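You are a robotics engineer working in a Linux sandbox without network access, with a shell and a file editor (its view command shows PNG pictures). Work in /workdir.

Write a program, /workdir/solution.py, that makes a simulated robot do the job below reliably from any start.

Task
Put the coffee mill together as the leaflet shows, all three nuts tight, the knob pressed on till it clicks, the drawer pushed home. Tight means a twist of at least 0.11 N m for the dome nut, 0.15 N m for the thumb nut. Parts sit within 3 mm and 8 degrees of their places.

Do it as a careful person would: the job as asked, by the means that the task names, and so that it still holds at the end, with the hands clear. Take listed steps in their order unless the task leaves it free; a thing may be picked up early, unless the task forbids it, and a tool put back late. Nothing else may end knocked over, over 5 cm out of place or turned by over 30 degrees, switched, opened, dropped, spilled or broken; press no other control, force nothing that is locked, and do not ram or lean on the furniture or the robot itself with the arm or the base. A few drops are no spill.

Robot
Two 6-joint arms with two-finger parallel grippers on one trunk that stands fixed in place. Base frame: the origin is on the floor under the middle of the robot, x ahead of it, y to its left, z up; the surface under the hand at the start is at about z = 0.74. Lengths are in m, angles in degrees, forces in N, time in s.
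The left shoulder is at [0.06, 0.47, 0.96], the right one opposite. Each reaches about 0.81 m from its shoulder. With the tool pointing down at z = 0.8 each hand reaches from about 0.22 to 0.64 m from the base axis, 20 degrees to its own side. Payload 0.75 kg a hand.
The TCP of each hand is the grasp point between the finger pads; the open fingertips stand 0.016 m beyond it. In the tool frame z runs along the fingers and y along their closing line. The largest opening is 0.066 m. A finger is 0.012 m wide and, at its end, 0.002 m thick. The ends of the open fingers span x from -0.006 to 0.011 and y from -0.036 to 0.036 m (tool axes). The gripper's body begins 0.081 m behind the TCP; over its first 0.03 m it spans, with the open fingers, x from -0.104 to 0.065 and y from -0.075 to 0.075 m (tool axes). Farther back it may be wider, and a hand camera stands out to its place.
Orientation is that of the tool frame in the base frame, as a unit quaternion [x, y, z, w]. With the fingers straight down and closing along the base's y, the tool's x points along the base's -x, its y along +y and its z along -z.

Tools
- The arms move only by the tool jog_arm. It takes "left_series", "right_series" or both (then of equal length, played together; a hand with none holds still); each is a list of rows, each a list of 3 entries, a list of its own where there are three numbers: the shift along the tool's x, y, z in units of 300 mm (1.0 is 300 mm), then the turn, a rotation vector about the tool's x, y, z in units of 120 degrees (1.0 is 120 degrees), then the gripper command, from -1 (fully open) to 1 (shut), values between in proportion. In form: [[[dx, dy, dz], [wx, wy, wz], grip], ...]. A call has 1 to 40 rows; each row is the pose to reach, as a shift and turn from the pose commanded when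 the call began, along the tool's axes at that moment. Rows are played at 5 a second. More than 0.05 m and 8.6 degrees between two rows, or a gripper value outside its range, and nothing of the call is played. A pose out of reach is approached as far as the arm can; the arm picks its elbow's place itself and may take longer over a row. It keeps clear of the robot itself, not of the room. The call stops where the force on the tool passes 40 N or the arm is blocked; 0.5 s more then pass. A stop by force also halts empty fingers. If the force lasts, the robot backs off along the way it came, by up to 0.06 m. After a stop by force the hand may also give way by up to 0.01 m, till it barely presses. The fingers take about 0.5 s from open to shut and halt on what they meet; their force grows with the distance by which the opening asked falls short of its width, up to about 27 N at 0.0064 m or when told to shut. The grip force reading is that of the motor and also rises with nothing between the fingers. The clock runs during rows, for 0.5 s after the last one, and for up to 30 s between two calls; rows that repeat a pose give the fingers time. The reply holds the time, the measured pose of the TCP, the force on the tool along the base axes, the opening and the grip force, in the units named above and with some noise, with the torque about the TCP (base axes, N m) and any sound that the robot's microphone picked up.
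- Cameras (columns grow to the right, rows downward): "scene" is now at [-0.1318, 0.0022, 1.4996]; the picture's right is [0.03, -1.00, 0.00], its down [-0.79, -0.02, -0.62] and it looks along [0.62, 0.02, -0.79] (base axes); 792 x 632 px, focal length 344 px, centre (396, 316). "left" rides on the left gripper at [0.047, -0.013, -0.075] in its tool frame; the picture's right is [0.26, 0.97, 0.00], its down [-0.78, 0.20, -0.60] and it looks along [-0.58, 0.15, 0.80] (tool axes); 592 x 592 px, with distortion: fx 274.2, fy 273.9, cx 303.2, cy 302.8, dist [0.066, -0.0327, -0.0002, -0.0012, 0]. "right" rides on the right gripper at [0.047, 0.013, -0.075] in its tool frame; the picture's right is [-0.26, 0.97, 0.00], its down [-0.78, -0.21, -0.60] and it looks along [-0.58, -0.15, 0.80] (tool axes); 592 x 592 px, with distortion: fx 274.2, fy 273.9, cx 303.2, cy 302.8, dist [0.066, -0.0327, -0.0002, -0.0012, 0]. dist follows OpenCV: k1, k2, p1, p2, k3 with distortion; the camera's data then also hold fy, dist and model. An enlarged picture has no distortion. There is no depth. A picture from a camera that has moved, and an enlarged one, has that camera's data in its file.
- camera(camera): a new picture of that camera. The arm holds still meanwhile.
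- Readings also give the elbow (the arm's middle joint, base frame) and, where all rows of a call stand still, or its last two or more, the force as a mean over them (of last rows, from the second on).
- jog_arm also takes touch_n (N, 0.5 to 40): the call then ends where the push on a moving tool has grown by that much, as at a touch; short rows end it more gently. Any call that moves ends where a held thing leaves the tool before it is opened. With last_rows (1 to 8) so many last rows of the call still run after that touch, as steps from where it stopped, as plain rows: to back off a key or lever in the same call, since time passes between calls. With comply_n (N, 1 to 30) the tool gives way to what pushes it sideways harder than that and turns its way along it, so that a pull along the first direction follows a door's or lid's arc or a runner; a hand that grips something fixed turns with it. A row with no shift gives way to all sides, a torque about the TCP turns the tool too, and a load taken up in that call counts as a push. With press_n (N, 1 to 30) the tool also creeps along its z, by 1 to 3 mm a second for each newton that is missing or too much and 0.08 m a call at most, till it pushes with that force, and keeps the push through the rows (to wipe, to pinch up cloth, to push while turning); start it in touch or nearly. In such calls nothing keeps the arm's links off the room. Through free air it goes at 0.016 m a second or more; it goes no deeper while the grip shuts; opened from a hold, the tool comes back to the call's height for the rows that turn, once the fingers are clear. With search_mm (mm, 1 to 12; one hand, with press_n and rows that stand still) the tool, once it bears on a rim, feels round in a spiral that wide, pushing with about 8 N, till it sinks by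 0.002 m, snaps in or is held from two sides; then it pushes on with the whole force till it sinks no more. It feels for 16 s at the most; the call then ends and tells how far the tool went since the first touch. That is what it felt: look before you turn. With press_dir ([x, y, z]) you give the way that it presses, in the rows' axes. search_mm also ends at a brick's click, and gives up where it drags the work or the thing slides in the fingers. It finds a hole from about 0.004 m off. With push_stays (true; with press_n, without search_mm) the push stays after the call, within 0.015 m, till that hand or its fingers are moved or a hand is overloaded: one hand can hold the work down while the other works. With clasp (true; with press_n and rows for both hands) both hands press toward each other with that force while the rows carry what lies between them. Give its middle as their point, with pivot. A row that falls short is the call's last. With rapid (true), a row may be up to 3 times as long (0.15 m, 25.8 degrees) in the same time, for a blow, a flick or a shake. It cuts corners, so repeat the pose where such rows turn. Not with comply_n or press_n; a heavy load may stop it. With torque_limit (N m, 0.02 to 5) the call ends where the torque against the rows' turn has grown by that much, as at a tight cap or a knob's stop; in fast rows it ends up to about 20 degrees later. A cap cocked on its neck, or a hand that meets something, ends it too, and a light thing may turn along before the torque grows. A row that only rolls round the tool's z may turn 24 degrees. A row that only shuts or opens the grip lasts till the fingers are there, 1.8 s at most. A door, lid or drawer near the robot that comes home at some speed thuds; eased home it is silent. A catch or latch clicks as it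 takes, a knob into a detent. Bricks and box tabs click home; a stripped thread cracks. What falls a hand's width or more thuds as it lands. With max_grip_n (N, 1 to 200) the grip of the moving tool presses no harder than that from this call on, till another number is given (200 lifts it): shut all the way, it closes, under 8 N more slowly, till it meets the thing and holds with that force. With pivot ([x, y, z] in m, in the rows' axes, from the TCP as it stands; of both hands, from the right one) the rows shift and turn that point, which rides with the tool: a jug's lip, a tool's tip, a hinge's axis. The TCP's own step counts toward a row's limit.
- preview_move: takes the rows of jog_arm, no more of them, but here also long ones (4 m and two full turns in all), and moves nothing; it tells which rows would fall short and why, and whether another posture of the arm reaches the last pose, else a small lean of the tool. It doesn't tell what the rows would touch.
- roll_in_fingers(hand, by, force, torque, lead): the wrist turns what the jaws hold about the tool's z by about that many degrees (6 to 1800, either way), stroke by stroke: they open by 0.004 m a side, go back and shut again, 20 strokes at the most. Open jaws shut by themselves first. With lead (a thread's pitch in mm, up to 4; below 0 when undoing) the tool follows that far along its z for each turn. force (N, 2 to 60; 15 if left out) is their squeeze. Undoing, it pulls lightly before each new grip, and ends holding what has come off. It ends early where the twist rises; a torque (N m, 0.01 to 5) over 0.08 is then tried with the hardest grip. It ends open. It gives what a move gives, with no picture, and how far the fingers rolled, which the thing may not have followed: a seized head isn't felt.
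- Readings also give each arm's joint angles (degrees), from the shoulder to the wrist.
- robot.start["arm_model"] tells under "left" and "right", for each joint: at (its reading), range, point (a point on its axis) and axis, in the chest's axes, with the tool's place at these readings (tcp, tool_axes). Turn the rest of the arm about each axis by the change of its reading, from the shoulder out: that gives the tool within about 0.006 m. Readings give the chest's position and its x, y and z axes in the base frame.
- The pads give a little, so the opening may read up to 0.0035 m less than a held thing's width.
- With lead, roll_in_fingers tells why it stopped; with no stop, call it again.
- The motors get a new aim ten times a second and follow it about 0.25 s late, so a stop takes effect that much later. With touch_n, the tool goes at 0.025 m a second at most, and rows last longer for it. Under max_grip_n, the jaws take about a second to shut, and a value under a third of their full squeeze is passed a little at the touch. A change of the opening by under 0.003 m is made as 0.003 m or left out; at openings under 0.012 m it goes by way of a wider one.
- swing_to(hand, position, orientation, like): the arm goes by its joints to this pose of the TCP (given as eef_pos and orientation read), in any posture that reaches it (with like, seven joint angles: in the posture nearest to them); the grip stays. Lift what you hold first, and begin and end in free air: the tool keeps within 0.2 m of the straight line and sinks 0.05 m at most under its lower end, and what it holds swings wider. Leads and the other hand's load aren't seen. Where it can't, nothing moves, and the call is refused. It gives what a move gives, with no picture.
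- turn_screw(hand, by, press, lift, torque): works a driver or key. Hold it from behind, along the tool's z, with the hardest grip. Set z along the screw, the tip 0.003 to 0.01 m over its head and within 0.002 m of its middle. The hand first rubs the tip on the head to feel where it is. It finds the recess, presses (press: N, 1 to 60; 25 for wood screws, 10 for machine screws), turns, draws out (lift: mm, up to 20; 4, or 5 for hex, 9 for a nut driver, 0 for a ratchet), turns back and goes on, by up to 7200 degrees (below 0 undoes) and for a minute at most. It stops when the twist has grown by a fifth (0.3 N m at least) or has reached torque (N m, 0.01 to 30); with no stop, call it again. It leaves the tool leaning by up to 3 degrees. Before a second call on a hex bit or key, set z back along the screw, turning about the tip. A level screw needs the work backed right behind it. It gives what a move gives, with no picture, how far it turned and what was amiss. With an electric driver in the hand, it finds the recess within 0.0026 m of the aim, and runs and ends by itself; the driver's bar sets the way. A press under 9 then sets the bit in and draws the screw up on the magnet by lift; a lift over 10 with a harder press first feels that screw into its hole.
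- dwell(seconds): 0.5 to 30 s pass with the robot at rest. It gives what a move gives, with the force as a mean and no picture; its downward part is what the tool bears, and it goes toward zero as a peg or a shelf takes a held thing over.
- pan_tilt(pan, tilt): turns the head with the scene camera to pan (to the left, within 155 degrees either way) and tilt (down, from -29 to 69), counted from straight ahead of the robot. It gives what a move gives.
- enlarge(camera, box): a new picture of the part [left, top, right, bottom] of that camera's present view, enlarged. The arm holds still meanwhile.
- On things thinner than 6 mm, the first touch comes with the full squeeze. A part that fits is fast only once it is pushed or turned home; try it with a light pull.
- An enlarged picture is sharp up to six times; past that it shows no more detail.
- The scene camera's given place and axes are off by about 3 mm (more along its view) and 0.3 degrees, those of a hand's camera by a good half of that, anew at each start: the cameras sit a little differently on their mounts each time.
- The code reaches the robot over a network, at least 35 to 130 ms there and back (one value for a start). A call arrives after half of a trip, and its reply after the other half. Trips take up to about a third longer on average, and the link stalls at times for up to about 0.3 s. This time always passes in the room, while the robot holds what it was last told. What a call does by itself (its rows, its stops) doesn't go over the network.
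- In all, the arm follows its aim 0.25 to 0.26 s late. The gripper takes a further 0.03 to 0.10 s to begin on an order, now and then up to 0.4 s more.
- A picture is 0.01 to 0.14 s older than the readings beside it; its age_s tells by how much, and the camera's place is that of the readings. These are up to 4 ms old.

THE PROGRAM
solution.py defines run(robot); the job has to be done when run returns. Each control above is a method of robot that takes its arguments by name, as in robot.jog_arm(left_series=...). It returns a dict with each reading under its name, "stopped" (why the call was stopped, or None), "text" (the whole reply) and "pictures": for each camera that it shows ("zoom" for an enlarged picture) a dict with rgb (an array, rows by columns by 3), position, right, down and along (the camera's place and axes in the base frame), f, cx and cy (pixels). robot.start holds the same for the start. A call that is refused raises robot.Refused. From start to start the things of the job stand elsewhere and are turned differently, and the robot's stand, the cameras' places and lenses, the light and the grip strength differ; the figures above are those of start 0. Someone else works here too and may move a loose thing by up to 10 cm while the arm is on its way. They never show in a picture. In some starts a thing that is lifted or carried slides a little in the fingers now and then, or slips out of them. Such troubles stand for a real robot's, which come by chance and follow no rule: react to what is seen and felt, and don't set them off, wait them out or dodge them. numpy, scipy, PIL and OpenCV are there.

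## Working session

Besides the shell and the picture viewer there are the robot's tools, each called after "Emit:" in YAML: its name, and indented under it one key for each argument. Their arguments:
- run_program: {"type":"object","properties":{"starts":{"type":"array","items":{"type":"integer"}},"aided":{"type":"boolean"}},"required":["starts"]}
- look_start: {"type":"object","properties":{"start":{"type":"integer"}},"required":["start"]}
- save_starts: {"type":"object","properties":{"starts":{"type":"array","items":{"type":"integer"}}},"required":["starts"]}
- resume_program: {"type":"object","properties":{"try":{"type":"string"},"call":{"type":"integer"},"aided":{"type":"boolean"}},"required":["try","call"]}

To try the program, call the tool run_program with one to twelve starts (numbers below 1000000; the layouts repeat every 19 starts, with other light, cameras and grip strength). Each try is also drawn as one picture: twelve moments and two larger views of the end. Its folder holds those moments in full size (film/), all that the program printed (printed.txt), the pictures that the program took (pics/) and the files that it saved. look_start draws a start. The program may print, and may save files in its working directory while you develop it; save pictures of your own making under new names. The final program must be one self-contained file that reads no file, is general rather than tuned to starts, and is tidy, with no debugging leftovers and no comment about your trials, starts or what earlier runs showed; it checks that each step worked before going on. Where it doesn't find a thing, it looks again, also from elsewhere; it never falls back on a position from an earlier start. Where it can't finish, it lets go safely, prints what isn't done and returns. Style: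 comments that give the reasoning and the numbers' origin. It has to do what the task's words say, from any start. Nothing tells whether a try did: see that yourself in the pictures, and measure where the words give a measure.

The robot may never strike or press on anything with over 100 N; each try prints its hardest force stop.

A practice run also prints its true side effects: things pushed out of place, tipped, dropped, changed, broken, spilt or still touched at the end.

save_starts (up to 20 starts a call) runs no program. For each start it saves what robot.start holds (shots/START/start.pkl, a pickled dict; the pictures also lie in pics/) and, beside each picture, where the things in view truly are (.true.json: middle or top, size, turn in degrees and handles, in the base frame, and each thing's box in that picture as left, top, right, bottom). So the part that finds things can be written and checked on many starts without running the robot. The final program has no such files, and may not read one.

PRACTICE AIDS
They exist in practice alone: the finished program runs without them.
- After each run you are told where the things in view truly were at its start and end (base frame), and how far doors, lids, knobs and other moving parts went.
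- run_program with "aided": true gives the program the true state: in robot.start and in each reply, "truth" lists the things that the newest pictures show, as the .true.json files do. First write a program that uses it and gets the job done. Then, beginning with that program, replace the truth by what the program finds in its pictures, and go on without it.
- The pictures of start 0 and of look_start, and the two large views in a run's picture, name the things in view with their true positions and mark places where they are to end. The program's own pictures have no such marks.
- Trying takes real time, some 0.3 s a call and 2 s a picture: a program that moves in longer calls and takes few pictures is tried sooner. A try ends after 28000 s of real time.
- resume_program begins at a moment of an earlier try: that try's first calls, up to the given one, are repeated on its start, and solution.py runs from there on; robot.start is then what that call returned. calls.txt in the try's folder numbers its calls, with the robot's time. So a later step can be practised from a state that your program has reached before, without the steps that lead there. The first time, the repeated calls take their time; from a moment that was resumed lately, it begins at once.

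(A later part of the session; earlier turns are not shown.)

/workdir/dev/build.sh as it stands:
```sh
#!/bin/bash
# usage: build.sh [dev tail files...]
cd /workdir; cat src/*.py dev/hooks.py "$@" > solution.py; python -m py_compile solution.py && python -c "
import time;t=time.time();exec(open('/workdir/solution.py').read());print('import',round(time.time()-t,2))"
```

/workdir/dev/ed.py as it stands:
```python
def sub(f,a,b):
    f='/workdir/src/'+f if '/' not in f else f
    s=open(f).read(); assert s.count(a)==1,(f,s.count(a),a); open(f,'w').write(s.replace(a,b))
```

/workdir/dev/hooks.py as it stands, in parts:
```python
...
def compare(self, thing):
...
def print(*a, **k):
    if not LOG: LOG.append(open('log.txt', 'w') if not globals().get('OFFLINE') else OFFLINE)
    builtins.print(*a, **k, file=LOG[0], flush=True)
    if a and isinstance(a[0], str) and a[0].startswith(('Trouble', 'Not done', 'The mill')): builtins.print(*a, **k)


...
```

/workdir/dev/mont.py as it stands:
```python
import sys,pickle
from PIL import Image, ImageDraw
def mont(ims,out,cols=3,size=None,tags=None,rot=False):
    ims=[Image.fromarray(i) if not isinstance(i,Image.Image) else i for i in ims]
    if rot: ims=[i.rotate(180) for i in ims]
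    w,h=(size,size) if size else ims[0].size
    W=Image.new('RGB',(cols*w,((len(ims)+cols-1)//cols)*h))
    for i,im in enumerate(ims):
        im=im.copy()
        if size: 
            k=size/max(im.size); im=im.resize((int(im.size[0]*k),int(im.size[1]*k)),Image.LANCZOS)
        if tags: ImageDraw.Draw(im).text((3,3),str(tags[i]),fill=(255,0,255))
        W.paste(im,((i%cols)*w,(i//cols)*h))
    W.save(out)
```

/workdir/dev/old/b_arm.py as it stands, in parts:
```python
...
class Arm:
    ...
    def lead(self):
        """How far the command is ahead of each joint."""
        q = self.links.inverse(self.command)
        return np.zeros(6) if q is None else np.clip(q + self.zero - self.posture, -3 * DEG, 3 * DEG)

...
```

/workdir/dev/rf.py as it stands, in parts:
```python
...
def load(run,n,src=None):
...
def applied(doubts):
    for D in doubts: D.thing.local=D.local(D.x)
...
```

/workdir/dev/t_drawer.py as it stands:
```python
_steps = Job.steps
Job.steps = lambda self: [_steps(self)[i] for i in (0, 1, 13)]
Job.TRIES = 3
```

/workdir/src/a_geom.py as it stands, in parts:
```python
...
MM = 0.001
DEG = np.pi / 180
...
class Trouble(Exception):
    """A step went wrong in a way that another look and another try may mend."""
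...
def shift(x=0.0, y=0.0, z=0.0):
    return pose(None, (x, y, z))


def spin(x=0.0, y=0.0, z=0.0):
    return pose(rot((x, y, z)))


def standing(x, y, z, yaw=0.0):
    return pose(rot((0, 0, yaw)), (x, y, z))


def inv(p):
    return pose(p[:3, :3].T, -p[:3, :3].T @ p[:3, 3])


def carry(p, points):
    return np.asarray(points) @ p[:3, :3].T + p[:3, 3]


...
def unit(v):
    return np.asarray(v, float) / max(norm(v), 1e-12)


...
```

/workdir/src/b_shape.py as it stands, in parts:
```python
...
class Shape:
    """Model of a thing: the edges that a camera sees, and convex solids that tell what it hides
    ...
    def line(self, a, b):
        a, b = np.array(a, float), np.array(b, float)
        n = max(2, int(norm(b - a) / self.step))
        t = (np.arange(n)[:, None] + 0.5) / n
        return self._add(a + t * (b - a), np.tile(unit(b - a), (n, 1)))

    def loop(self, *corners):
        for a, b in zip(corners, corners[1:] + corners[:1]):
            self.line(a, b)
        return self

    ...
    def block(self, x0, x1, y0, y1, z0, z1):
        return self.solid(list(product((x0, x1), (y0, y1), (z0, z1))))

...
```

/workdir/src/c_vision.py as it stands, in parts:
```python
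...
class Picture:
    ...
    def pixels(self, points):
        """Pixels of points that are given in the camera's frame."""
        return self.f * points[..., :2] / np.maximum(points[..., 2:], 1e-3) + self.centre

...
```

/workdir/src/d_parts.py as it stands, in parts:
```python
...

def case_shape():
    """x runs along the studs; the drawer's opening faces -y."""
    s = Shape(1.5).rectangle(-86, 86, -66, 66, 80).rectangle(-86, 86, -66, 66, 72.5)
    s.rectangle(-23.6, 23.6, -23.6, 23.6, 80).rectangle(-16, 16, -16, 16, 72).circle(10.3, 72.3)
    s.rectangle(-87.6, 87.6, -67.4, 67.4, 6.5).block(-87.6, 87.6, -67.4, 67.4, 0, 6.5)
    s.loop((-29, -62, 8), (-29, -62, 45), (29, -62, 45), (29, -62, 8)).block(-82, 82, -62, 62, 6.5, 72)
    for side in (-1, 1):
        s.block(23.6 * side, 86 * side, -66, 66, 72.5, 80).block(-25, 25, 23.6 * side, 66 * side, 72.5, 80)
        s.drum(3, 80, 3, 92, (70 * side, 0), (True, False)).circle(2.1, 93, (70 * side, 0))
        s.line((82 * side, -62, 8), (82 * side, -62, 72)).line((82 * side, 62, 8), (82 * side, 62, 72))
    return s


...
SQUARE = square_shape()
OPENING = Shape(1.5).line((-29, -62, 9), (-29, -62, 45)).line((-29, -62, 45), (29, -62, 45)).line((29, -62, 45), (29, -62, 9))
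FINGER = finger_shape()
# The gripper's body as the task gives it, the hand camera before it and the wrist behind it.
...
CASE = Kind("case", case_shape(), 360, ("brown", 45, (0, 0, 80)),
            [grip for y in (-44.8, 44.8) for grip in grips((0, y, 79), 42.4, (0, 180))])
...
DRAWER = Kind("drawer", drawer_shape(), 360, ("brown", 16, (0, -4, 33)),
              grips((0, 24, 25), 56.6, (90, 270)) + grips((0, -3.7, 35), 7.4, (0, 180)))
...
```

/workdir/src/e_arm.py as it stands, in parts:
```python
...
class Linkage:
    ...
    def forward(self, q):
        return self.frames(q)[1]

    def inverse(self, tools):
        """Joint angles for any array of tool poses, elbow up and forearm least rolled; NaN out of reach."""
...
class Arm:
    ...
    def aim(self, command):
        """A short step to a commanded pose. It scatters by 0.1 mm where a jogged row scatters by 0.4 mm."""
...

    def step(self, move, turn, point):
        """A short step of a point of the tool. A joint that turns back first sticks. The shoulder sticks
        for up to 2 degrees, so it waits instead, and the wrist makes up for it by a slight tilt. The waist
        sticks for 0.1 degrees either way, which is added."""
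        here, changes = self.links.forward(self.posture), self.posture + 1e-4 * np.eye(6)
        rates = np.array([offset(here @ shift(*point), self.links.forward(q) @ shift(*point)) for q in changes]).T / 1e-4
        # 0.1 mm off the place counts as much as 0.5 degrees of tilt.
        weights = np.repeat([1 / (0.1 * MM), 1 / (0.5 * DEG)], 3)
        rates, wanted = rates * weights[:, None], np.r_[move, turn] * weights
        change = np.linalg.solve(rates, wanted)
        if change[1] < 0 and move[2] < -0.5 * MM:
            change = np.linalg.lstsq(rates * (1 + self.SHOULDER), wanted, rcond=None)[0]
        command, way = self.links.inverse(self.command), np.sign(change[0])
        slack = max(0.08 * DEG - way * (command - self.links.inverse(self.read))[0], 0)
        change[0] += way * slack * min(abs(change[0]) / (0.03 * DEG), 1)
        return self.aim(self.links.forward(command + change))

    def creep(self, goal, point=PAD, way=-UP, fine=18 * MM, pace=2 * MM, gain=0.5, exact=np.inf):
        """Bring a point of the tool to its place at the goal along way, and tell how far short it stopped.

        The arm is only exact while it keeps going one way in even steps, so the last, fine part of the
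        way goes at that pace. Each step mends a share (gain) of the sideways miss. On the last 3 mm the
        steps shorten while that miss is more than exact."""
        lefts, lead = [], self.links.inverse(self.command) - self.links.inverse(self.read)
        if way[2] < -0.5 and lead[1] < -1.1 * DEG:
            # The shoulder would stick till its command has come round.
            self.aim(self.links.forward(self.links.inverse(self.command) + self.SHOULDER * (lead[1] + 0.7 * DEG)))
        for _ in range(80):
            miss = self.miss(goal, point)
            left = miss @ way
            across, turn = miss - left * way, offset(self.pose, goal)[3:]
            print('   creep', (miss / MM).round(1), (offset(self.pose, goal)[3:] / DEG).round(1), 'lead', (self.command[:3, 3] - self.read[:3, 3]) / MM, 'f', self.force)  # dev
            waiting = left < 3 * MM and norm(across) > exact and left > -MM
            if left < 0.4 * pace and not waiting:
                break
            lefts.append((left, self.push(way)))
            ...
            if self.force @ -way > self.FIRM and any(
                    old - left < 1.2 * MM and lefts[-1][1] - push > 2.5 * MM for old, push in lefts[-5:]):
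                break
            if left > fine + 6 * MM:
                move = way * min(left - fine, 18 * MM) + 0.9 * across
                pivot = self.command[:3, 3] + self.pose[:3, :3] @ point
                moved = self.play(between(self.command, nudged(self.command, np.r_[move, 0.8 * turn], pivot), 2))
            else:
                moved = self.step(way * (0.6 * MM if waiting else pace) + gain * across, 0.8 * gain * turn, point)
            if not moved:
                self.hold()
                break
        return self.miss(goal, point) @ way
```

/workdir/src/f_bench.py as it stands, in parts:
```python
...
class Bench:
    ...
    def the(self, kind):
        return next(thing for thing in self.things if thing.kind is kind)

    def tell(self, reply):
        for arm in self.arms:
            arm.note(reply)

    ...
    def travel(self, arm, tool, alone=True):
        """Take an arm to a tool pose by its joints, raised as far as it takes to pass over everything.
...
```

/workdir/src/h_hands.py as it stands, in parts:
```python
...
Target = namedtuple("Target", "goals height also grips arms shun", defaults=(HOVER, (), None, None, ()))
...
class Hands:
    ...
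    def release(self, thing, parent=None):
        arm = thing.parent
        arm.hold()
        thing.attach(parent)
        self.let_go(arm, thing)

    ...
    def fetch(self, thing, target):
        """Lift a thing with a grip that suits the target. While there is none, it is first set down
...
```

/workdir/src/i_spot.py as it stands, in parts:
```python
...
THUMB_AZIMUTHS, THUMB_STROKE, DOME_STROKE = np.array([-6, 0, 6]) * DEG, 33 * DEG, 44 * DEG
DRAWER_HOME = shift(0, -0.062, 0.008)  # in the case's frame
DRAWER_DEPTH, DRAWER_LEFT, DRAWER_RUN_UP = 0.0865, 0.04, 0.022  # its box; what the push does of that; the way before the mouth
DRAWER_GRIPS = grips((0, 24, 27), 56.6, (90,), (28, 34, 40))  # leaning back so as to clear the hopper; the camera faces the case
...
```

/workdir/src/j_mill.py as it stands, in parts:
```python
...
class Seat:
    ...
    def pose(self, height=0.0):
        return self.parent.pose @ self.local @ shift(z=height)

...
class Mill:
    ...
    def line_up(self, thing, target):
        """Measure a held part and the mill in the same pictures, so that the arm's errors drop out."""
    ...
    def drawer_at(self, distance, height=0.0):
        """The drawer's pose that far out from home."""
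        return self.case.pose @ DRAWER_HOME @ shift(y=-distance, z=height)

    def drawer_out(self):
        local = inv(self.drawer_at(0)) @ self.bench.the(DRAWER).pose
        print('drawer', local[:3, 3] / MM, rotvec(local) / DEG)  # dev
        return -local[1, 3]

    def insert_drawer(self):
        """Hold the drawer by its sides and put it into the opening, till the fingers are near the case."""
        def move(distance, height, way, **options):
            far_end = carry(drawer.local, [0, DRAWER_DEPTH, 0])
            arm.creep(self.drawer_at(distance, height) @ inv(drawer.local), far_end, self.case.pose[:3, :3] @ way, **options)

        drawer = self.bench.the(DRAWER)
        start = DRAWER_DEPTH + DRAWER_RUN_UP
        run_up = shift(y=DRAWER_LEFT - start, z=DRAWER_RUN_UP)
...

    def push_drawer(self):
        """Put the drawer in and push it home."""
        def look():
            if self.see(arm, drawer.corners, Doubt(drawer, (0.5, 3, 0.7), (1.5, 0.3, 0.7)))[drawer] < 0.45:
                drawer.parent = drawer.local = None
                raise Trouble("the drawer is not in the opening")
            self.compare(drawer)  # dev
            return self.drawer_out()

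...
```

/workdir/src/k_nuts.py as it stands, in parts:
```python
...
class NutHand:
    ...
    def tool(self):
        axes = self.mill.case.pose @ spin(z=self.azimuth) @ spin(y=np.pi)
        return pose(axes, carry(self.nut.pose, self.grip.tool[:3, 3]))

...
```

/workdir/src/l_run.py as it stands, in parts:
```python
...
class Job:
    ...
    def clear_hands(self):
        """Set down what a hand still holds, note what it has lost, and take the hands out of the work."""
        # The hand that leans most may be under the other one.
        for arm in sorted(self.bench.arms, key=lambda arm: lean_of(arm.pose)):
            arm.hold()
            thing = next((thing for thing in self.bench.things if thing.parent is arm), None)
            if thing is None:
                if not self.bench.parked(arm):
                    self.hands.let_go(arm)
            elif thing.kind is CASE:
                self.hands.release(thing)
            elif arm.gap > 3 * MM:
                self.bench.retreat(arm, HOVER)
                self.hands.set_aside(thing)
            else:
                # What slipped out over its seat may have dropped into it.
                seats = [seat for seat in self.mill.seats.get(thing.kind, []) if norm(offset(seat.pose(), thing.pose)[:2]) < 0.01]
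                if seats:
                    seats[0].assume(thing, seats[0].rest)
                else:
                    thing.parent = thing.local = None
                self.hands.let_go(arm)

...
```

```bash
cd /workdir; cat > /tmp/b.py <<'E'
import sys; sys.path.insert(0,'/workdir/dev')
from rf import *
ims=[]
for run,n in (('036_start6',42),('036_start6',66),('035_start0',12),('035_start2',3),('036_start7',37),('036_start5',39)):
    b,pics,doubts,d=load(run,n); applied(doubts)
    C=b.the(CASE).pose
    for p in pics[-1:]:
        best=None
        for turn in (0,np.pi):
            if (inv(C@spin(z=turn))@p.pose)[1,3]<0: best=C@spin(z=turn)
        # rectify the front wall, 8 px a mm
        xs,zs=np.meshgrid(np.arange(-45,45,1/8),np.arange(62,-4,-1/8))
        P=np.stack([xs,-62+0*xs,zs],-1)*MM
        u=p.pixels(carry(inv(p.pose)@best,P)).astype(np.float32)
        im=cv2.remap(p.rgb,u[...,0],u[...,1],cv2.INTER_CUBIC); im=(255*(im/255.)**.6).astype(np.uint8)
        for z in (0,10,45): im[int((62-z)*8),::6]=(0,255,0)
        for x in (-29,29): im[::6,int((x+45)*8)]=(0,255,0)
        ims.append(im)
mont(ims,'/tmp/m.png',3)
E
python /tmp/b.py
```

```text
(no output)
```

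View /tmp/m.png

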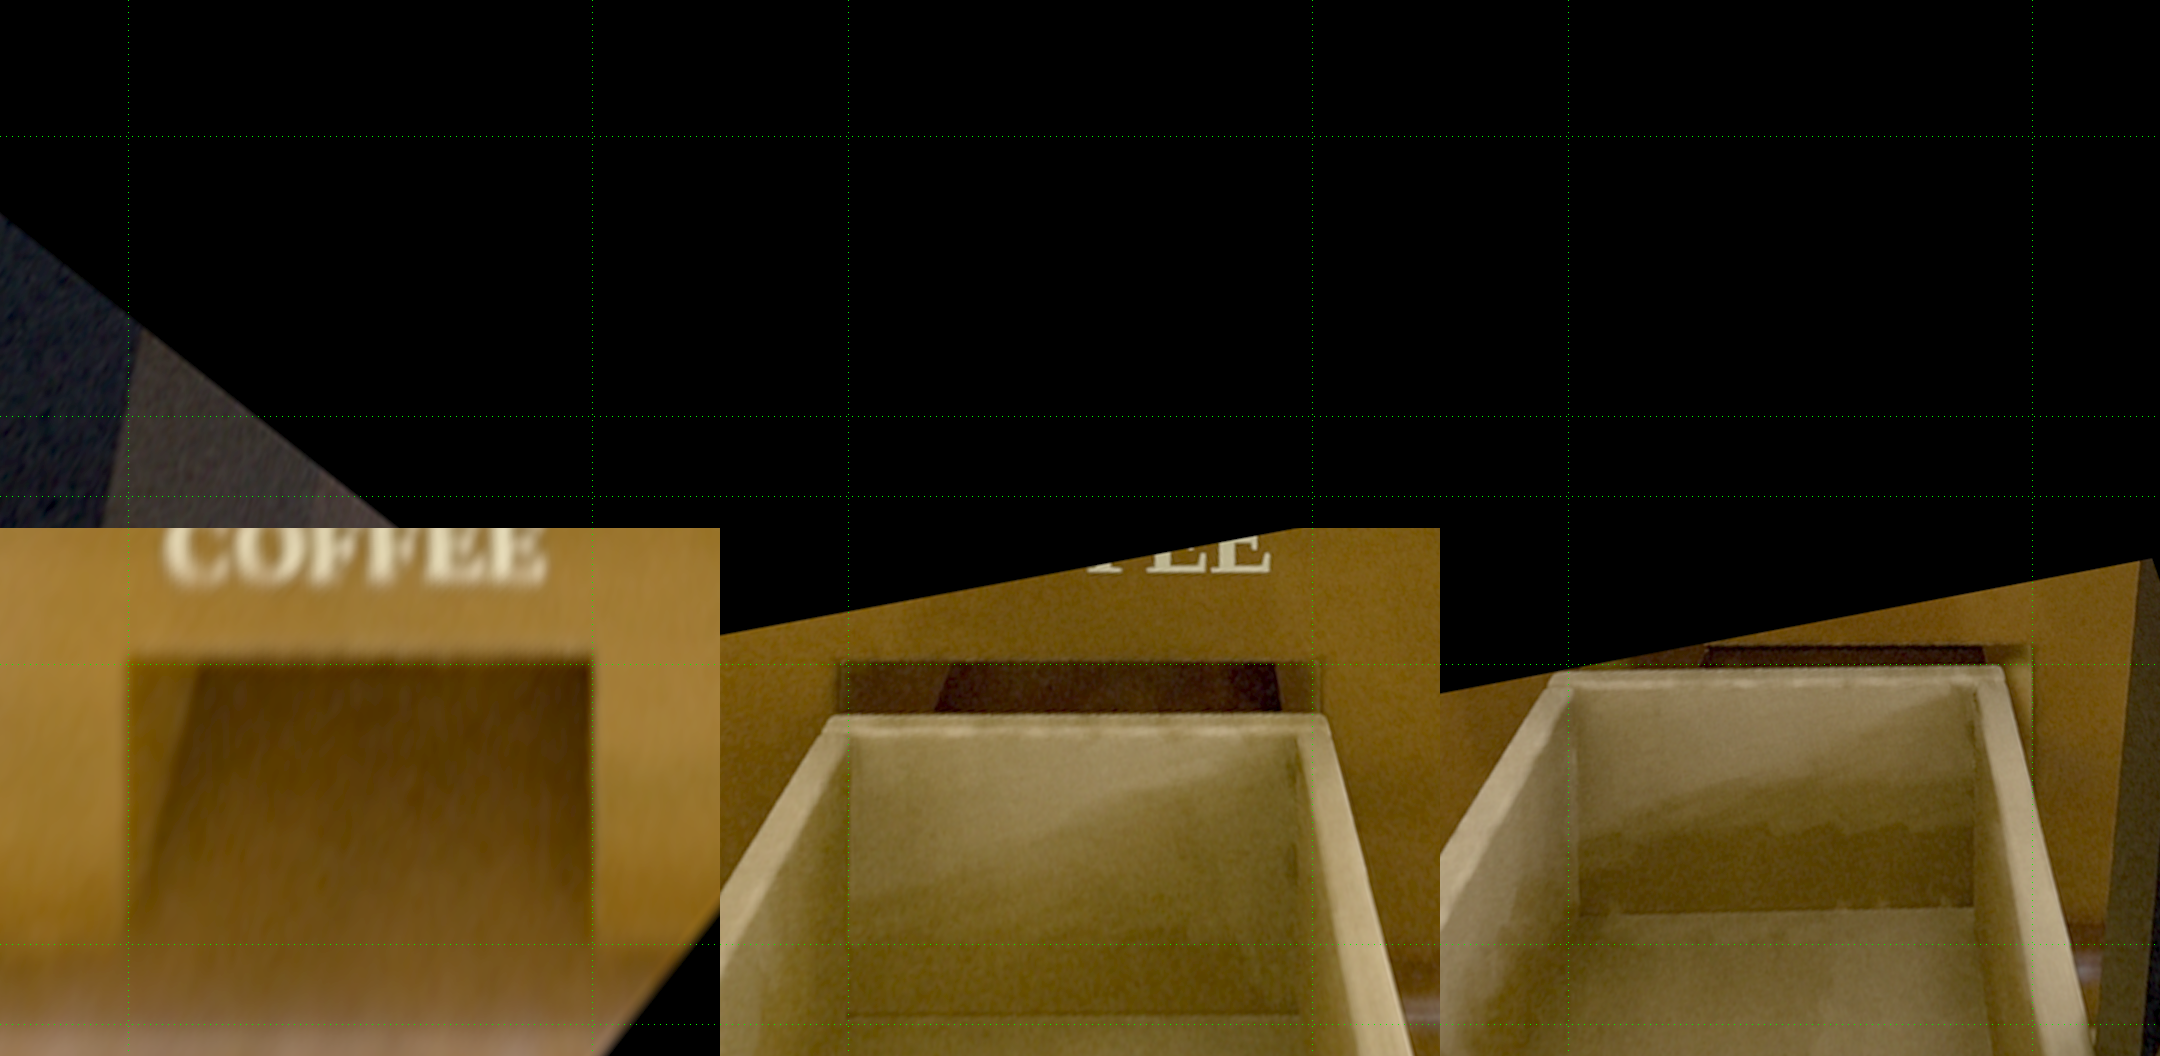

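```bash
cd /workdir; awk '/^ fit 34 /{p=1} /^ fit 43 /{p=0} p' runs/036_start5/log.txt | sed -E 's/ +/ /g; s/\|.*//' | cut -c1-130; grep "^plan\|^slide\|^relay" runs/036_start[567]/log.txt
```

```text
 fit 34 call 197 t 273.9: case [ 0.6 -0.8 1.7] [-0.1 0.4 0.1]; drawer [ 0.1 0. -0.2] [ 0. -0.1 0. ] 
 creep [-10.2 -9. -10.9] [-0.1 0.5 0.4] lead [-0.9 0.3 2.9] f [ 3.7 -1.7 4.7]
 creep [-6.2 -9.7 -7.6] [-0.2 0.4 0.2] lead [ 0.4 -2.5 4.5] f [ 4.8 -1.7 3.3]
 creep [-4.4 -7.7 -6.4] [-0.3 0.2 0.3] lead [ 0.9 -3.2 4.3] f [-1. 1.5 3.9]
 creep [-2.5 -5.6 -5.1] [-0.3 -0.2 -0. ] lead [ 1.7 -3.9 4.2] f [-5.2 3.7 4. ]
 creep [ 0.1 -4. -1.4] [-0.5 -0.6 0.1] lead [ 3.2 -4.3 6.1] f [-11.1 7.4 3. ]
 creep [ 1.1 -1.6 0.2] [-0.4 -0.5 0. ] lead [ 3.4 -4.7 5.9] f [-13.2 8. 4.5]
 fit 35 call 204 t 279.1: case [ 0.6 -0.7 -0.1] [-0. 0.1 0.1]; drawer [ 0. -0. -0.] [ 0. -0. -0.] 
 creep [-6.8 -7.4 -8.5] [-0.3 -0.5 0.1] lead [ 1.5 -3.5 6.6] f [-13.2 8. 4.5]
 creep [-5.8 -6. -7.5] [-0.2 -0. 0.2] lead [ 1.7 -3.5 6.2] f [0. 0.2 1.9]
 creep [-6.1 -3.3 -7.1] [ 0.3 0.3 -0.1] lead [ 0.7 -2.4 5.4] f [ 5.3 -2.3 3.3]
 creep [-4.7 -2.7 -5.6] [ 0.2 0.1 -0.2] lead [ 0.5 -2.1 5.4] f [ 6.5 -2.6 3.2]
 creep [-2.9 -2.7 -4. ] [ 0.3 -0. -0.2] lead [ 0.8 -2.7 5.6] f [ 7.2 -2.7 3.1]
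 creep [-1.9 -1.6 -2.9] [ 0.2 0.1 -0.1] lead [ 0.9 -2.5 5.2] f [ 4.9 -2.1 3.2]
 creep [-1.5 -0.7 -2. ] [ 0.3 0.3 -0.1] lead [ 0.4 -2.7 4.5] f [ 5.2 -2.2 3.2]
 creep [ 0.9 -0.6 -0.2] [-0.2 -0.2 -0.2] lead [ 2.3 -2.4 5.8] f [-11.6 7.6 2.9]
 creep [ 1.7 -1. 0.1] [-0.2 -0.3 -0. ] lead [ 3.1 -3.3 5.7] f [-16.4 9.7 2.8]
 creep [ 1.4 -0.7 0.1] [-0.1 -0.3 0.1] lead [ 3.1 -3.8 5.3] f [-5.8 4.9 5.5]
 creep [ 1.4 -0.6 0.2] [-0.1 -0.3 0.1] lead [ 3.3 -4.4 4.9] f [-10. 9.2 5.6]
 creep [ 1.2 -0.5 0. ] [-0.1 -0.3 0.1] lead [ 3.3 -5. 4.3] f [-10.6 9.1 5.9]
 creep [0.8 0.6 0.4] [-0.1 -0. 0.2] lead [ 3. -4.4 4. ] f [-8.7 7.7 6.2]
drawer [ -0.2 -86.6 2.7] [-0.1 -0.1 -0.2]
 creep [-2.1 -2.3 -3.5] [-0.1 -0. 0.2] lead [ 3. -4.4 4. ] f [-8.7 7.7 6.2]
 creep [-2.7 -1.5 -3.7] [-0.1 0.1 0.3] lead [ 1.5 -4.5 2.2] f [-5.8 6.6 7.1]
 creep [-3. -0.9 -3. ] [-0. 0.3 0.3] lead [ 0.1 -4.4 1.1] f [-3.8 5.2 7.8]
 creep [-4. 0.3 -1.1] [ 0.1 0.7 -0.1] lead [-1.9 -3.9 1.2] f [ 8.9 -0.4 7. ]
 creep [-4.4 0.7 1.1] [ 0.2 0.8 -0.6] lead [-3.9 -4.3 2.2] f [10.4 -3. 6.8]
 creep [-4.1 0.7 1.1] [ 0.2 0.5 -0.8] lead [-6.2 -5.1 1.8] f [ 8.9 -0.5 5.5]
 creep [-3.7 0.4 1.2] [ 0.2 0.2 -1.3] lead [-8.1 -6.5 1.5] f [3. 2.5 4.3]
 creep [-3.5 0.4 1.3] [ 0.2 0.2 -1.4] lead [-10. -7.6 1.1] f [10.7 1.4 5.1]
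 creep [-9.9 -5.9 2.4] [ 0.2 0.2 -1.4] lead [-10. -7.6 1.1] f [10.7 1.4 5.1]
 creep [-9.5 -6.4 3.5] [ 0. 0.2 -1.3] lead [-12.2 -9.6 2.8] f [21.2 -3.6 4.2]
 fit 36 call 226 t 295.8: case [-0.7 -0.3 0.2] [-0.1 0. -0. ]; drawer [ 0.4 0.1 -1.3] [ 1.1 -7.6 0.1] 
 opening 1 28 0.73 72
drawer [ -1.9 -84.4 -5.5] [ 7.5 -0.7 0.8]
 fit 37 call 230 t 301.9: case [-0.6 -0.5 -0.3] [ 0. 0. -0.]; drawer [-0.1 -0.1 0.9] [-1.2 -1.4 -0.3] 
 creep [-10.4 -8.3 -11.9] [ 1.7 -0.4 -0.6] lead [-0.5 -1.1 4.1] f [-1.6 0.6 3.5]
 creep [ -6.9 -7.8 -10.7] [ 1.2 -0.2 -0.4] lead [ 0.9 -1.8 3.5] f [0. 0.2 4.6]
 creep [-4. -7.3 -6.8] [ 0.5 -0.5 -0.4] lead [ 2.5 -3. 5.4] f [-10.2 7.1 3. ]
 creep [-1.6 -6. -4. ] [ 0.3 -0.7 -0.3] lead [ 3.9 -4.2 6.5] f [-12.9 10.2 2.9]
 creep [-1.3 -3.1 -2.2] [ 0.1 -0.5 -0.2] lead [ 3.5 -4.2 6.7] f [-15.3 11.1 3. ]
 creep [-1.9 0.3 -1. ] [ 0.2 0.3 -0. ] lead [ 1.9 -3. 5.6] f [ 2.4 -0.5 3.6]
 creep [-1.6 2.7 -0.1] [ 0.2 0.6 -0.1] lead [ 0.4 -1.8 4.2] f [ 5.6 -3.4 3.2]
 fit 38 call 238 t 307.7: case [-0. -0.3 -0.1] [ 0. -0. 0.1]; drawer [-0.1 0. -0.2] [ 0.1 0.2 -0. ] 
 opening 1 10 0.6 74
 creep [-9.4 -3.1 -8.8] [0.2 0.5 0.1] lead [-0.9 -0.9 4.6] f [ 5.6 -3.4 3.2]
 creep [-6.2 -4.3 -7.6] [-0.2 0.4 0.1] lead [ 0. -1.3 3.9] f [-4.6 3.7 3.5]
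 creep [-5.6 -4.2 -7.4] [-0.1 0.3 -0. ] lead [-0.8 -1.9 2.5] f [ 3.2 -2.3 3.3]
 creep [-3.8 -3.8 -5.9] [-0.1 0.2 0.1] lead [-0.4 -1.9 2.4] f [ 4.3 -1.7 4.9]
 creep [-2.6 -3.2 -4.3] [-0.1 0. 0.2] lead [-0.2 -2.1 2.4] f [ 4.5 -1.8 4.7]
 creep [-1.5 -2.5 -2.4] [-0.1 0. 0.3] lead [ 0.1 -2.4 2.8] f [ 4. -1.7 4.9]
 creep [-0.1 -1.3 -1.3] [-0.1 -0.1 0.3] lead [ 0.5 -2.4 2.7] f [ 2.1 -0.8 4.4]
 creep [ 0.6 -1.7 -0.3] [-0.1 -0.2 0.4] lead [ 0.9 -3.1 3.3] f [-1.2 2.1 5.3]
 creep [ 0.1 -1. 0. ] [-0.1 -0.1 0.3] lead [ 0.6 -3.4 3.3] f [1.6 0.4 6.7]
 creep [-0. -0.7 0. ] [-0.1 -0.1 0.3] lead [ 0.3 -3.6 3. ] f [-3.2 5.3 6.6]
 creep [-0.2 -0.7 0.5] [-0.1 -0.1 0.1] lead [-0.2 -4.2 3.3] f [ 7.4 -1.5 6.5]
 creep [-0.2 -0.6 0.6] [-0.1 -0.1 0.1] lead [-0.6 -4.7 3.3] f [0. 3.5 7.2]
 creep [-0.5 -0.2 0.9] [-0. 0.1 -0. ] lead [-1.2 -4.9 3.4] f [ 5.2 -0.2 6.8]
 creep [0.2 1. 1.1] [-0.1 0. -0.4] lead [-0.9 -4.4 3.5] f [-2.3 2.6 4.2]
drawer [ -0.1 -86.7 1.9] [-0.1 -0. 0.4]
 creep [-2.7 -1.8 -2.8] [-0.1 0. -0.4] lead [-0.9 -4.4 3.5] f [-2.3 2.6 4.2]
 creep [-2.7 -1.6 -2.8] [-0. -0.1 -0.5] lead [-2.1 -5.2 2.2] f [1.9 3.2 8.6]
 creep [-2.9 -1.6 -2.3] [-0.1 0. -0.5] lead [-3.4 -6.1 1.3] f [6.1 0.9 8.2]
 creep [-9.3 -7.9 -1.1] [-0.1 0. -0.5] lead [-3.4 -6.1 1.3] f [6.1 0.9 8.2]
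 creep [-9.7 -8.1 0.5] [-0. 0.1 -0.8] lead [-5.7 -8.6 2.5] f [3.7 4.6 7. ]
 creep [-9.7 -7.9 0.6] [-0.1 0.1 -1. ] lead [ -7.9 -10.5 2.7] f [7. 4.3 7.3]
 creep [-10. -8. 1.3] [-0.1 0.1 -1.2] lead [-10.2 -12.8 3.6] f [12.6 2.4 6. ]
 fit 39 call 258 t 322.9: case [2.9 2.8 0.6] [ 0.2 -0.1 -0.4]; drawer [ 0.4 0.1 -0.9] [ 0.4 -4.6 0.3] 
 opening 1 48 0.73 93
drawer [ -0.5 -81.7 -3.6] [ 4.9 -0.1 1.3]
 fit 40 call 262 t 328.3: case [-1.1 -0.6 0.2] [ 0. 0.1 -0. ]; drawer [-0. 0.1 0.2] [-0.1 -0.5 -0.1] 
 creep [ -9.5 -9.7 -10.5] [ 0.4 -0.5 -0. ] lead [ 0.8 -1.3 4.9] f [-8.3 6.3 2. ]
 creep [ -6.5 -9.6 -10.2] [ 0.1 -0.5 0. ] lead [ 1.8 -3.2 3.8] f [-5.1 3.7 4.2]
 creep [-4.5 -8. -7. ] [-0.1 -0.6 0.1] lead [ 2.6 -3.9 5.3] f [-8.5 7.2 3.5]
 creep [-4.4 -4.2 -6.2] [-0. -0.2 -0.2] lead [ 2. -3.1 4.3] f [-3.5 4.5 4.4]
 creep [-4.5 -2.6 -4.3] [ 0.2 -0. -0.2] lead [ 0.6 -3. 4.1] f [-2.5 2.8 3.5]
 creep [-2.9 -0.5 -3.1] [0.2 0.2 0.1] lead [ 0.1 -2.1 3.4] f [ 4.9 -1.7 4.4]
 creep [-0.9 0.5 -0.5] [0.1 0.2 0.1] lead [ 0.1 -1.8 3.5] f [ 4.9 -1.9 4.7]
 fit 41 call 270 t 333.9: case [-0.8 -1.1 -0.4] [-0. 0. -0.]; drawer [ 0. -0. -0.] [-0.1 -0. -0. ] 
 opening 1 5 0.47 93
 creep [-9.9 -6.1 -9.8] [ 0.4 0.3 -0.1] lead [-1.5 -1.2 3.8] f [ 4.9 -1.9 4.7]
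 creep [-6.9 -6.7 -8.5] [ 0.2 0.3 -0. ] lead [-0.5 -1.9 3.8] f [ 4.8 -2.4 4.6]
 creep [-3.9 -6.8 -5.7] [-0.2 -0.1 -0. ] lead [ 1.2 -3.1 5.4] f [-9.1 6.7 2.8]
 creep [-1.6 -5.4 -4.7] [-0.4 -0.1 0.1] lead [ 2.8 -3.4 5.3] f [-5.7 5.2 4.2]
 creep [-0.3 -5.2 -2.3] [-0.5 -0.4 0. ] lead [ 3.8 -5. 6.5] f [-12.4 8.8 3.8]
 creep [-0.2 -3. -0.8] [-0.4 -0.3 0.1] lead [ 3.8 -5.2 6.9] f [-11.6 9.9 4.4]
 creep [-0.9 -1.6 -0.8] [-0.4 -0.2 -0.2] lead [ 3.4 -5.1 6.7] f [-7. 5.9 3.8]
 creep [-0.9 -0.8 -0.9] [-0.4 -0.2 -0.2] lead [ 3.2 -4.9 6.5] f [-10.4 8.6 3.5]
 creep [-2.3 2.7 -1.5] [ 0.6 0.3 -0. ] lead [ 0.7 -2.9 4.8] f [ 1.8 -0.7 4.4]
 creep [-1.6 2.4 0. ] [ 0.5 0.2 -0.1] lead [ 0.4 -2.3 5.4] f [ 6.5 -3.3 4.9]
 creep [-1.8 2.4 0.4] [ 0.4 0.3 -0.5] lead [-0.5 -1.9 5.2] f [ 2.6 -0.1 3.7]
 creep [-1.5 2.1 0.8] [ 0.2 0.3 -0.4] lead [-1.4 -1.5 5.1] f [-0.3 0.6 3. ]
 creep [-1. 1.5 0.9] [ 0.1 0.3 -0.3] lead [-2.1 -1.7 4.8] f [11.6 -6.6 3.9]
 creep [0.2 1. 2.2] [ 0.1 0.1 -0.5] lead [-1.7 -2.2 5.9] f [13.8 -8.4 2.7]
drawer [ 0.1 -86.7 0.8] [-0. 0.2 0.5]
 creep [-2.7 -1.9 -1.7] [ 0.1 0.1 -0.5] lead [-1.7 -2.2 5.9] f [13.8 -8.4 2.7]
 creep [-1.4 -2.6 -1.4] [0.1 0. 0.1] lead [-2.1 -3.7 5.3] f [ 5. -2.9 2.9]
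 creep [-1.2 -2.7 -1.3] [-0. -0. 0.1] lead [-3. -5.3 4.2] f [4.4 0.3 5.5]
 creep [-1.1 -2.7 -1.2] [-0. -0. 0.1] lead [-3.8 -6.9 3.3] f [2.1 3.9 6.3]
 creep [-1.2 -2.6 -1.2] [-0. -0. -0.1] lead [-4.8 -8.5 2.3] f [-1.6 6.3 7.6]
 creep [-1.2 -2.5 -1.1] [-0. -0. -0.1] lead [ -5.7 -10. 1.3] f [-5. 10.3 8.2]
 creep [-7.7 -8.8 0. ] [-0. -0. -0.1] lead [ -5.7 -10. 1.3] f [-5. 10.3 8.2]
 creep [-7.8 -8.7 0.3] [-0.2 0. -0.2] lead [ -7.7 -12.2 1.5] f [-0.4 9.9 8.6]
 creep [-7.9 -8.5 0.7] [-0.4 0.2 -0.3] lead [ -9.6 -14.2 1.7] f [4.1 8.6 7. ]
 fit 42 call 292 t 350.8: case [2.8 2.2 0.7] [ 0.2 -0.1 -0.1]; drawer [ 0.3 -0.2 -0.7] [-0.1 -3.6 -0.1] 
 opening 1 45 0.75 111
drawer [ 0. -81.2 -2.4] [3.6 0.1 0.7]
runs/036_start5/log.txt:slide left [320.  30. 740.] 135.0 ['knob', 'ring burr', 'thumb nut', 'thumb nut']
runs/036_start5/log.txt:relay drawer left [478.3 128.3 740. ] 0 0.8
runs/036_start5/log.txt:plan drawer left 3.79 tilt 28 28
runs/036_start5/log.txt:relay drawer left [473.4 135.4 740. ] 0 0.3
runs/036_start5/log.txt:plan drawer left 3.1 tilt 28 28
runs/036_start5/log.txt:relay drawer left [478.3 111.7 740. ] 0 0.1
runs/036_start5/log.txt:plan drawer left 2.85 tilt 28 28
runs/036_start6/log.txt:slide left [400. 120. 740.] -44.99999999999999 ['thumb nut']
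runs/036_start6/log.txt:slide left [400. 120. 740.] -44.99999999999999 []
runs/036_start6/log.txt:relay drawer left [559.3 240.  740. ] 0 1.8
runs/036_start6/log.txt:plan drawer left 2.78 tilt 28 28
runs/036_start6/log.txt:plan drawer left 3.86 tilt 28 28
runs/036_start6/log.txt:plan drawer left 4.03 tilt 28 28
runs/036_start7/log.txt:slide left [320. -30. 740.] 135.0 ['ring burr', 'collar', 'thumb nut']
runs/036_start7/log.txt:slide left [320. -30. 740.] 135.0 ['ring burr', 'collar', 'thumb nut']
runs/036_start7/log.txt:relay drawer left [478.3  81.7 740. ] 0 0.3
runs/036_start7/log.txt:plan drawer left 2.53 tilt 28 28
```

```bash
cd /workdir; cp -r src dev/old/src_ctx5; cat dev/ed.py; cat > /tmp/e.py <<'E'
import sys; sys.path.insert(0,'/workdir/dev')
from ed import sub
sub('d_parts', '''    s.loop((-29, -62, 8), (-29, -62, 45), (29, -62, 45), (29, -62, 8)).block(-82, 82, -62, 62, 6.5, 72)
''','''    with_opening(s).block(-82, 82, -62, 62, 6.5, 72)
''')
sub('d_parts', '''def case_shape():
''','''def with_opening(s):
    return s.line((-29, -62, 11), (-29, -62, 45.7)).line((-29, -62, 45.7), (29, -62, 45.7)).line((29, -62, 45.7), (29, -62, 11))


def case_shape():
''')
sub('d_parts', '''OPENING = Shape(1.5).line((-29, -62, 9), (-29, -62, 45)).line((-29, -62, 45), (29, -62, 45)).line((29, -62, 45), (29, -62, 9))
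''','''OPENING = with_opening(Shape(1.5))
''')
sub('i_spot','shift(0, -0.062, 0.008)','shift(0, -0.062, 0.01)')
sub('e_arm','''    def step(self, move, turn, point):
        """A short step of a point of the tool. A joint that turns back first sticks. The shoulder sticks
        for up to 2 degrees, so it waits instead, and the wrist makes up for it by a slight tilt. The waist
        sticks for 0.1 degrees either way, which is added."""''','''    def step(self, move, turn, point, rising):
        """A short step of a point of the tool. A joint that turns back first sticks. The shoulder sticks
        for up to 2 degrees, so it only rises or only sinks. Else it waits, and the wrist makes up for it
        by a slight tilt. The waist sticks for 0.1 degrees either way, which is added."""''')
sub('e_arm','''        if change[1] < 0 and move[2] < -0.5 * MM:
''','''        if (change[1] < 0) != rising:
''')
sub('e_arm','''        lefts, lead = [], self.links.inverse(self.command) - self.links.inverse(self.read)
        if way[2] < -0.5 and lead[1] < -1.1 * DEG:
            # The shoulder would stick till its command has come round.
            self.aim(self.links.forward(self.links.inverse(self.command) + self.SHOULDER * (lead[1] + 0.7 * DEG)))
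''','''        lefts, lead = [], (self.links.inverse(self.command) - self.links.inverse(self.read))[1]
        rising = way[2] > -0.5 and (self.links.inverse(goal) - self.posture)[1] < -1.2 * DEG
        slack = lead - self.STICKING[0, 1] if rising else lead + 0.7 * DEG
        if slack > 0.4 * DEG if rising else slack < -0.4 * DEG:
            # The shoulder would stick till its command has come round.
            self.aim(self.links.forward(self.links.inverse(self.command) + self.SHOULDER * slack))
''')
sub('e_arm','0.8 * gain * turn, point)','0.8 * gain * turn, point, rising)')
s=open('/workdir/src/j_mill.py').read()
a=s.index('    def insert_drawer(self):'); b=s.index('    def push_drawer(self):')
s=s[:a]+'''    def drawer_entering(self, depth, aside=0, height=0, yaw=0):
        """The drawer's pose with its far end that deep in the opening, aside of its middle and above
        its floor (mm), and turned about that end (degrees)."""
        return self.drawer_at(-depth * MM, height * MM) @ standing(aside * MM, 0, 0, yaw * DEG) @ shift(y=-DRAWER_DEPTH)

    def back_out(self, drawer):
        """Draw the held drawer out of the opening, if it is in there, so that it can be lifted."""
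        x, y, z = (inv(self.drawer_entering(-10)) @ drawer.pose)[:3, 3]
        if y > 0 and abs(x) < 0.03 and z < 0.03:
            drawer.parent.line(shift(*-self.case.pose[:3, 1] * (y + 0.012)) @ drawer.parent.pose, 0.05)

    def insert_drawer(self):
        """Hold the drawer by its sides and put it into the opening, till the fingers are near the case.

        It has only 0.7 mm of room on each side. So it comes turned by 5 degrees, which puts one corner 5 mm
        ahead. That corner enters well inside the opening, and the drawer goes on aslant till its side
        bears on the opening's edge, which lines the other corner up."""
        def move(place, way, **options):
            far_end = carry(drawer.local, [0, DRAWER_DEPTH, 0])
            arm.creep(self.drawer_entering(*place) @ inv(drawer.local), far_end, self.case.pose[:3, :3] @ unit(way), **options)
            self.drawer_out()  # dev

        def depth():
            self.line_up(drawer, self.drawer_at(0))
            self.compare(drawer)  # dev
            return (DRAWER_DEPTH - self.drawer_out()) / MM

        drawer, run_up, last = self.bench.the(DRAWER), DRAWER_RUN_UP / MM, (DRAWER_DEPTH - DRAWER_LEFT) / MM
        start = shift(y=-last * MM - DRAWER_RUN_UP, z=DRAWER_RUN_UP)
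        arm = self.hands.fetch(drawer, Target([self.drawer_entering(last)], also=[start], grips=DRAWER_GRIPS)).arm
        # The arm is most exact on its way down and away from its shoulder.
        side = np.sign(carry(inv(self.case.pose), arm.links.shoulder)[0]) * -1
        for _ in range(3):
            self.bench.travel(arm, self.drawer_entering(-run_up, -4 * side, run_up - 4, 5 * side) @ inv(drawer.local))
            depth()
            # The leading corner comes down on the ledge before the opening, where the camera sees both.
            move((-5.5, -4 * side, 1.5, 5 * side), (0, 1, -1), exact=MM)
            depth()
            move((5.5, 3.5 * side, 0.5, 5 * side), (7.5 * side, 11, -1), fine=np.inf, gain=0.3)
            for goal in (14, 30, last):
                move((goal, side * (goal == 14), 0.5, 3 * side * (goal == 14)), (0, 1, 0), fine=np.inf, pace=3 * MM, gain=0.3)
                # A drawer that is stuck pushes the case along; only the pictures tell.
                if depth() < goal - 7:
                    break
            else:
                return self.hands.release(drawer, self.case)
            self.back_out(drawer)
        raise Trouble("the drawer does not go into the opening")

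'''+s[b:]
open('/workdir/src/j_mill.py','w').write(s)
sub('l_run','''            elif arm.gap > 3 * MM:
''','''            elif arm.gap > 3 * MM:
                if thing.kind is DRAWER:
                    self.mill.back_out(thing)
''')
E
python /tmp/e.py; bash dev/build.sh dev/t_drawer.py; cat dev/dry.sh
```

```text
def sub(f,a,b):
    f='/workdir/src/'+f if '/' not in f else f
    s=open(f).read(); assert s.count(a)==1,(f,s.count(a),a); open(f,'w').write(s.replace(a,b))
cd /workdir
(timeout 570 python dev/p1.py 0 2 4 6 8 10 12 14 16 18 > /tmp/o1 2>&1 &  timeout 570 python dev/p1.py 1 3 5 7 9 11 13 15 17 > /tmp/o2 2>&1; wait); cat /tmp/o1 /tmp/o2 | grep -v "The mill" | sed -E 's/ [a-z]+:[lr](0|1)\.[0-9]\/[0-9]+/./g'Traceback (most recent call last):
  File "/tmp/e.py", line 3, in <module>
    sub('d_parts', '''    s.loop((-29, -62, 8), (-29, -62, 45), (29, -62, 45), (29, -62, 8)).block(-82, 82, -62, 62, 6.5, 72)
    ~~~^^^^^^^^^^^^^^^^^^^^^^^^^^^^^^^^^^^^^^^^^^^^^^^^^^^^^^^^^^^^^^^^^^^^^^^^^^^^^^^^^^^^^^^^^^^^^^^^^^^^^^^^^^^^^^^^^^^^^^
    ''','''    with_opening(s).block(-82, 82, -62, 62, 6.5, 72)
    ^^^^^^^^^^^^^^^^^^^^^^^^^^^^^^^^^^^^^^^^^^^^^^^^^^^^^^^^^^^
    ''')
    ^^^^
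  File "/workdir/dev/ed.py", line 3, in sub
    s=open(f).read(); assert s.count(a)==1,(f,s.count(a),a); open(f,'w').write(s.replace(a,b))
      ~~~~^^^
FileNotFoundError: [Errno 2] No such file or directory: '/workdir/src/d_parts'
```

```bash
cd /workdir; sed -i "s#f='/workdir/src/'+f if '/' not in f else f#f='/workdir/src/'+f+('' if f.endswith('.py') else '.py') if '/' not in f else f#" dev/ed.py; python /tmp/e.py && bash dev/build.sh dev/t_drawer.py; python - <<'E'
import re
s=open('/workdir/src/j_mill.py').read()
print(len(s))
E
cat dev/p1.py | head -80
```

```text
17743
# kinematic dry run of the whole job on the saved layouts
import sys,json,glob,io as _io
OFFLINE=sys.stdout if '-v' in sys.argv else _io.StringIO()
exec(''.join(open(f).read() for f in sorted(glob.glob('/workdir/src/*.py')))+open('/workdir/dev/hooks.py').read())
say=builtins.print
class Fake:
    class Refused(Exception): pass
    def __init__(s,n): s.start=pickle.load(open(f'/workdir/shots/{n}/start.pkl','rb')); s.calls=0; s.t=0; s.truth=[]; s.width={'left':0,'right':0}; s.cmd={}; s.open={'left':.066,'right':.066}; s.worst=(1,'')
    def reply(s):
        r={'text':'heard: snap' if getattr(s,'pressing',0) else '' ,'stopped':None}
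        for a in s.bench.arms:
            c=s.cmd.setdefault(a.side,a.read); q=a.links.inverse(c)
            assert np.isfinite(q).all()
            r.update({a.side+'_joint angles':np.insert(q/DEG,2,0),a.side+'_finger_gap':max(s.open[a.side],s.width[a.side]),a.side+'_wrist_force':[0,0,0],a.side+'_torque':[0,0,0.3],a.side+'_orientation':Rotation.from_matrix(c[:3,:3]).as_quat(),a.side+'_eef_pos':c[:3,3]})
        s.calls+=1; return r
    def jog_arm(s,left_series=None,right_series=None,**o):
        side='left' if left_series else 'right'; rows=left_series or right_series; assert 0<len(rows)<=40
        s.pressing='press_n' in o; s.reply(); c0=last=s.cmd[side]
        for d,w,g in rows:
            c=c0@pose(rot(np.array(w)*120*DEG),np.array(d)*.3); st=inv(last)@c; rv=rotvec(st)
            assert norm(st[:3,3])<=.05 and (norm(rv)<8.6*DEG or norm(rv)<24*DEG and norm(rv[:2])<1e-4 and norm(st[:3,3])<1e-4),(st,rv/DEG)
            last=c
        s.cmd[side]=last; s.open[side]=(1-g)*.033; s.t+=len(rows)*.2+.6
        if s.open[side]>s.width[side]: s.width[side]=0
        return s.reply()
    def swing_to(s,hand,position,orientation,like): s.cmd[hand]=pose(Rotation.from_quat(orientation).as_matrix(),position); s.t+=.9; return s.reply()
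Arm.STICKING=Arm.STICKING*0; Arm.fit_mount=lambda s,p:s.given_mount
Bench.snap=lambda s,arm,points=None:None
Bench.measure=lambda s,p,d:{t:1. for t in s.things}
Bench.evidence=lambda s,p,shape,places,but:np.eye(len(places))[15 if shape is SQUARE else 0]*50
Mill.checkpoint=lambda s,n:None
Job.look_round=lambda s:None
def _rec(s): raise SystemError
_tr=Bench.travel
def tr(s,arm,tool,alone=True):
    try: _tr(s,arm,tool,alone)
    except Trouble:
        o=s.other(arm); ob=s.obstacles(arm)+o.body(o.posture,o.gap)
        say('   TRAVEL',[f.name for f in traceback.extract_stack()][-5:],(arm.posture/DEG).round(),(arm.links.inverse(tool)/DEG).round(),[[round(min(s.clearance(arm,q+arm.SHOULDER*r*DEG,max(arm.gap,arm.opening),ob,.05))*1e3) for r in (0,4,8,16,26)] for q in np.linspace(arm.posture,arm.links.inverse(tool),5)]); raise
Bench.travel=tr
Job.recover=_rec
_pick=Hands.pick
def pick(s,thing,plan):
    s.bench.robot.width[plan.arm.side]=0; so=plan.arm.set_opening
    def f(o): s.bench.robot.width[plan.arm.side]=plan.grip.width; so(o)
    plan.arm.set_opening=f; _pick(s,thing,plan); del plan.arm.set_opening
    OUT.append(f'{thing.kind.name.split()[0]}:{plan.arm.side[0]}{plan.cost:.1f}/{180-lean_of(plan.goal@plan.grip.tool)/DEG:.0f}')
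Hands.pick=pick
_turn=NutHand.turn
def turn(s,span,pace,squeeze,count=1,**o):
    _turn(s,span,pace,squeeze,count,**o)
    if o: s.seat.assume(s.nut,0); return np.inf
    s.mill.cone.local=s.mill.cone.local@spin(z=-span); return 0
NutHand.turn=turn
_ph=Nuts.plan_hold
def ph(s,*a):
    r=_ph(s,*a); OUT.append(f'[{r[0].side[0]} az{r[1]/DEG:.0f} dir{(r[2]+yaw_of(s.mill.case.pose))/DEG%360:.0f} tilt{180-lean_of(r[3].tool)/DEG:.0f} up{int(r[3].tool[2,0]>0)}]'); return r
Nuts.plan_hold=ph
def layout(n):
    r=Fake(n); job=Job(r); r.bench=job.bench; T={}
    for f in glob.glob(f'/workdir/shots/{n}/pics/*.true.json'):
        for t in json.load(open(f))['things']:
            if t['name'] in TRUE_NAMES and t['centre'][0]<1: T[(t['name'],*t['centre'])]=t
    for t in T.values():
        th=next((th for th in job.bench.things if th.kind is TRUE_NAMES[t['name']] and th.local is None),None)
        if th and th.kind is not LEAFLET: th.local=true_pose(t)
    edge=.295 if n in (6,11) else .15 if n in (4,5,7) else .245
    job.survey.edges=np.array([[-1,0,edge],[1,0,-.9],[0,1,-.7],[0,-1,-.6]])
    for th in job.survey.missing:
        if th.kind.grips:
            th.local=standing(.45,.3,TABLE); th.local=next(job.hands.free_spots(th,th.kind.rests[0]))[0]; OUT.append('+'+th.kind.name)
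    return job
if __name__=='__main__':
  for n in [int(a) for a in sys.argv[1:] if a!='-v'] or range(19):
    OUT=[]; job=layout(n); t0=time.time()
    try: job.run()
    except SystemError: pass
    c=job.mill.case.pose
    say(n,c[:2,3]/MM,round(yaw_of(c)/DEG),' '.join(OUT),'t',round(job.bench.robot.t),'calls',job.bench.robot.calls,'cpu',round(time.time()-t0),flush=True)
```

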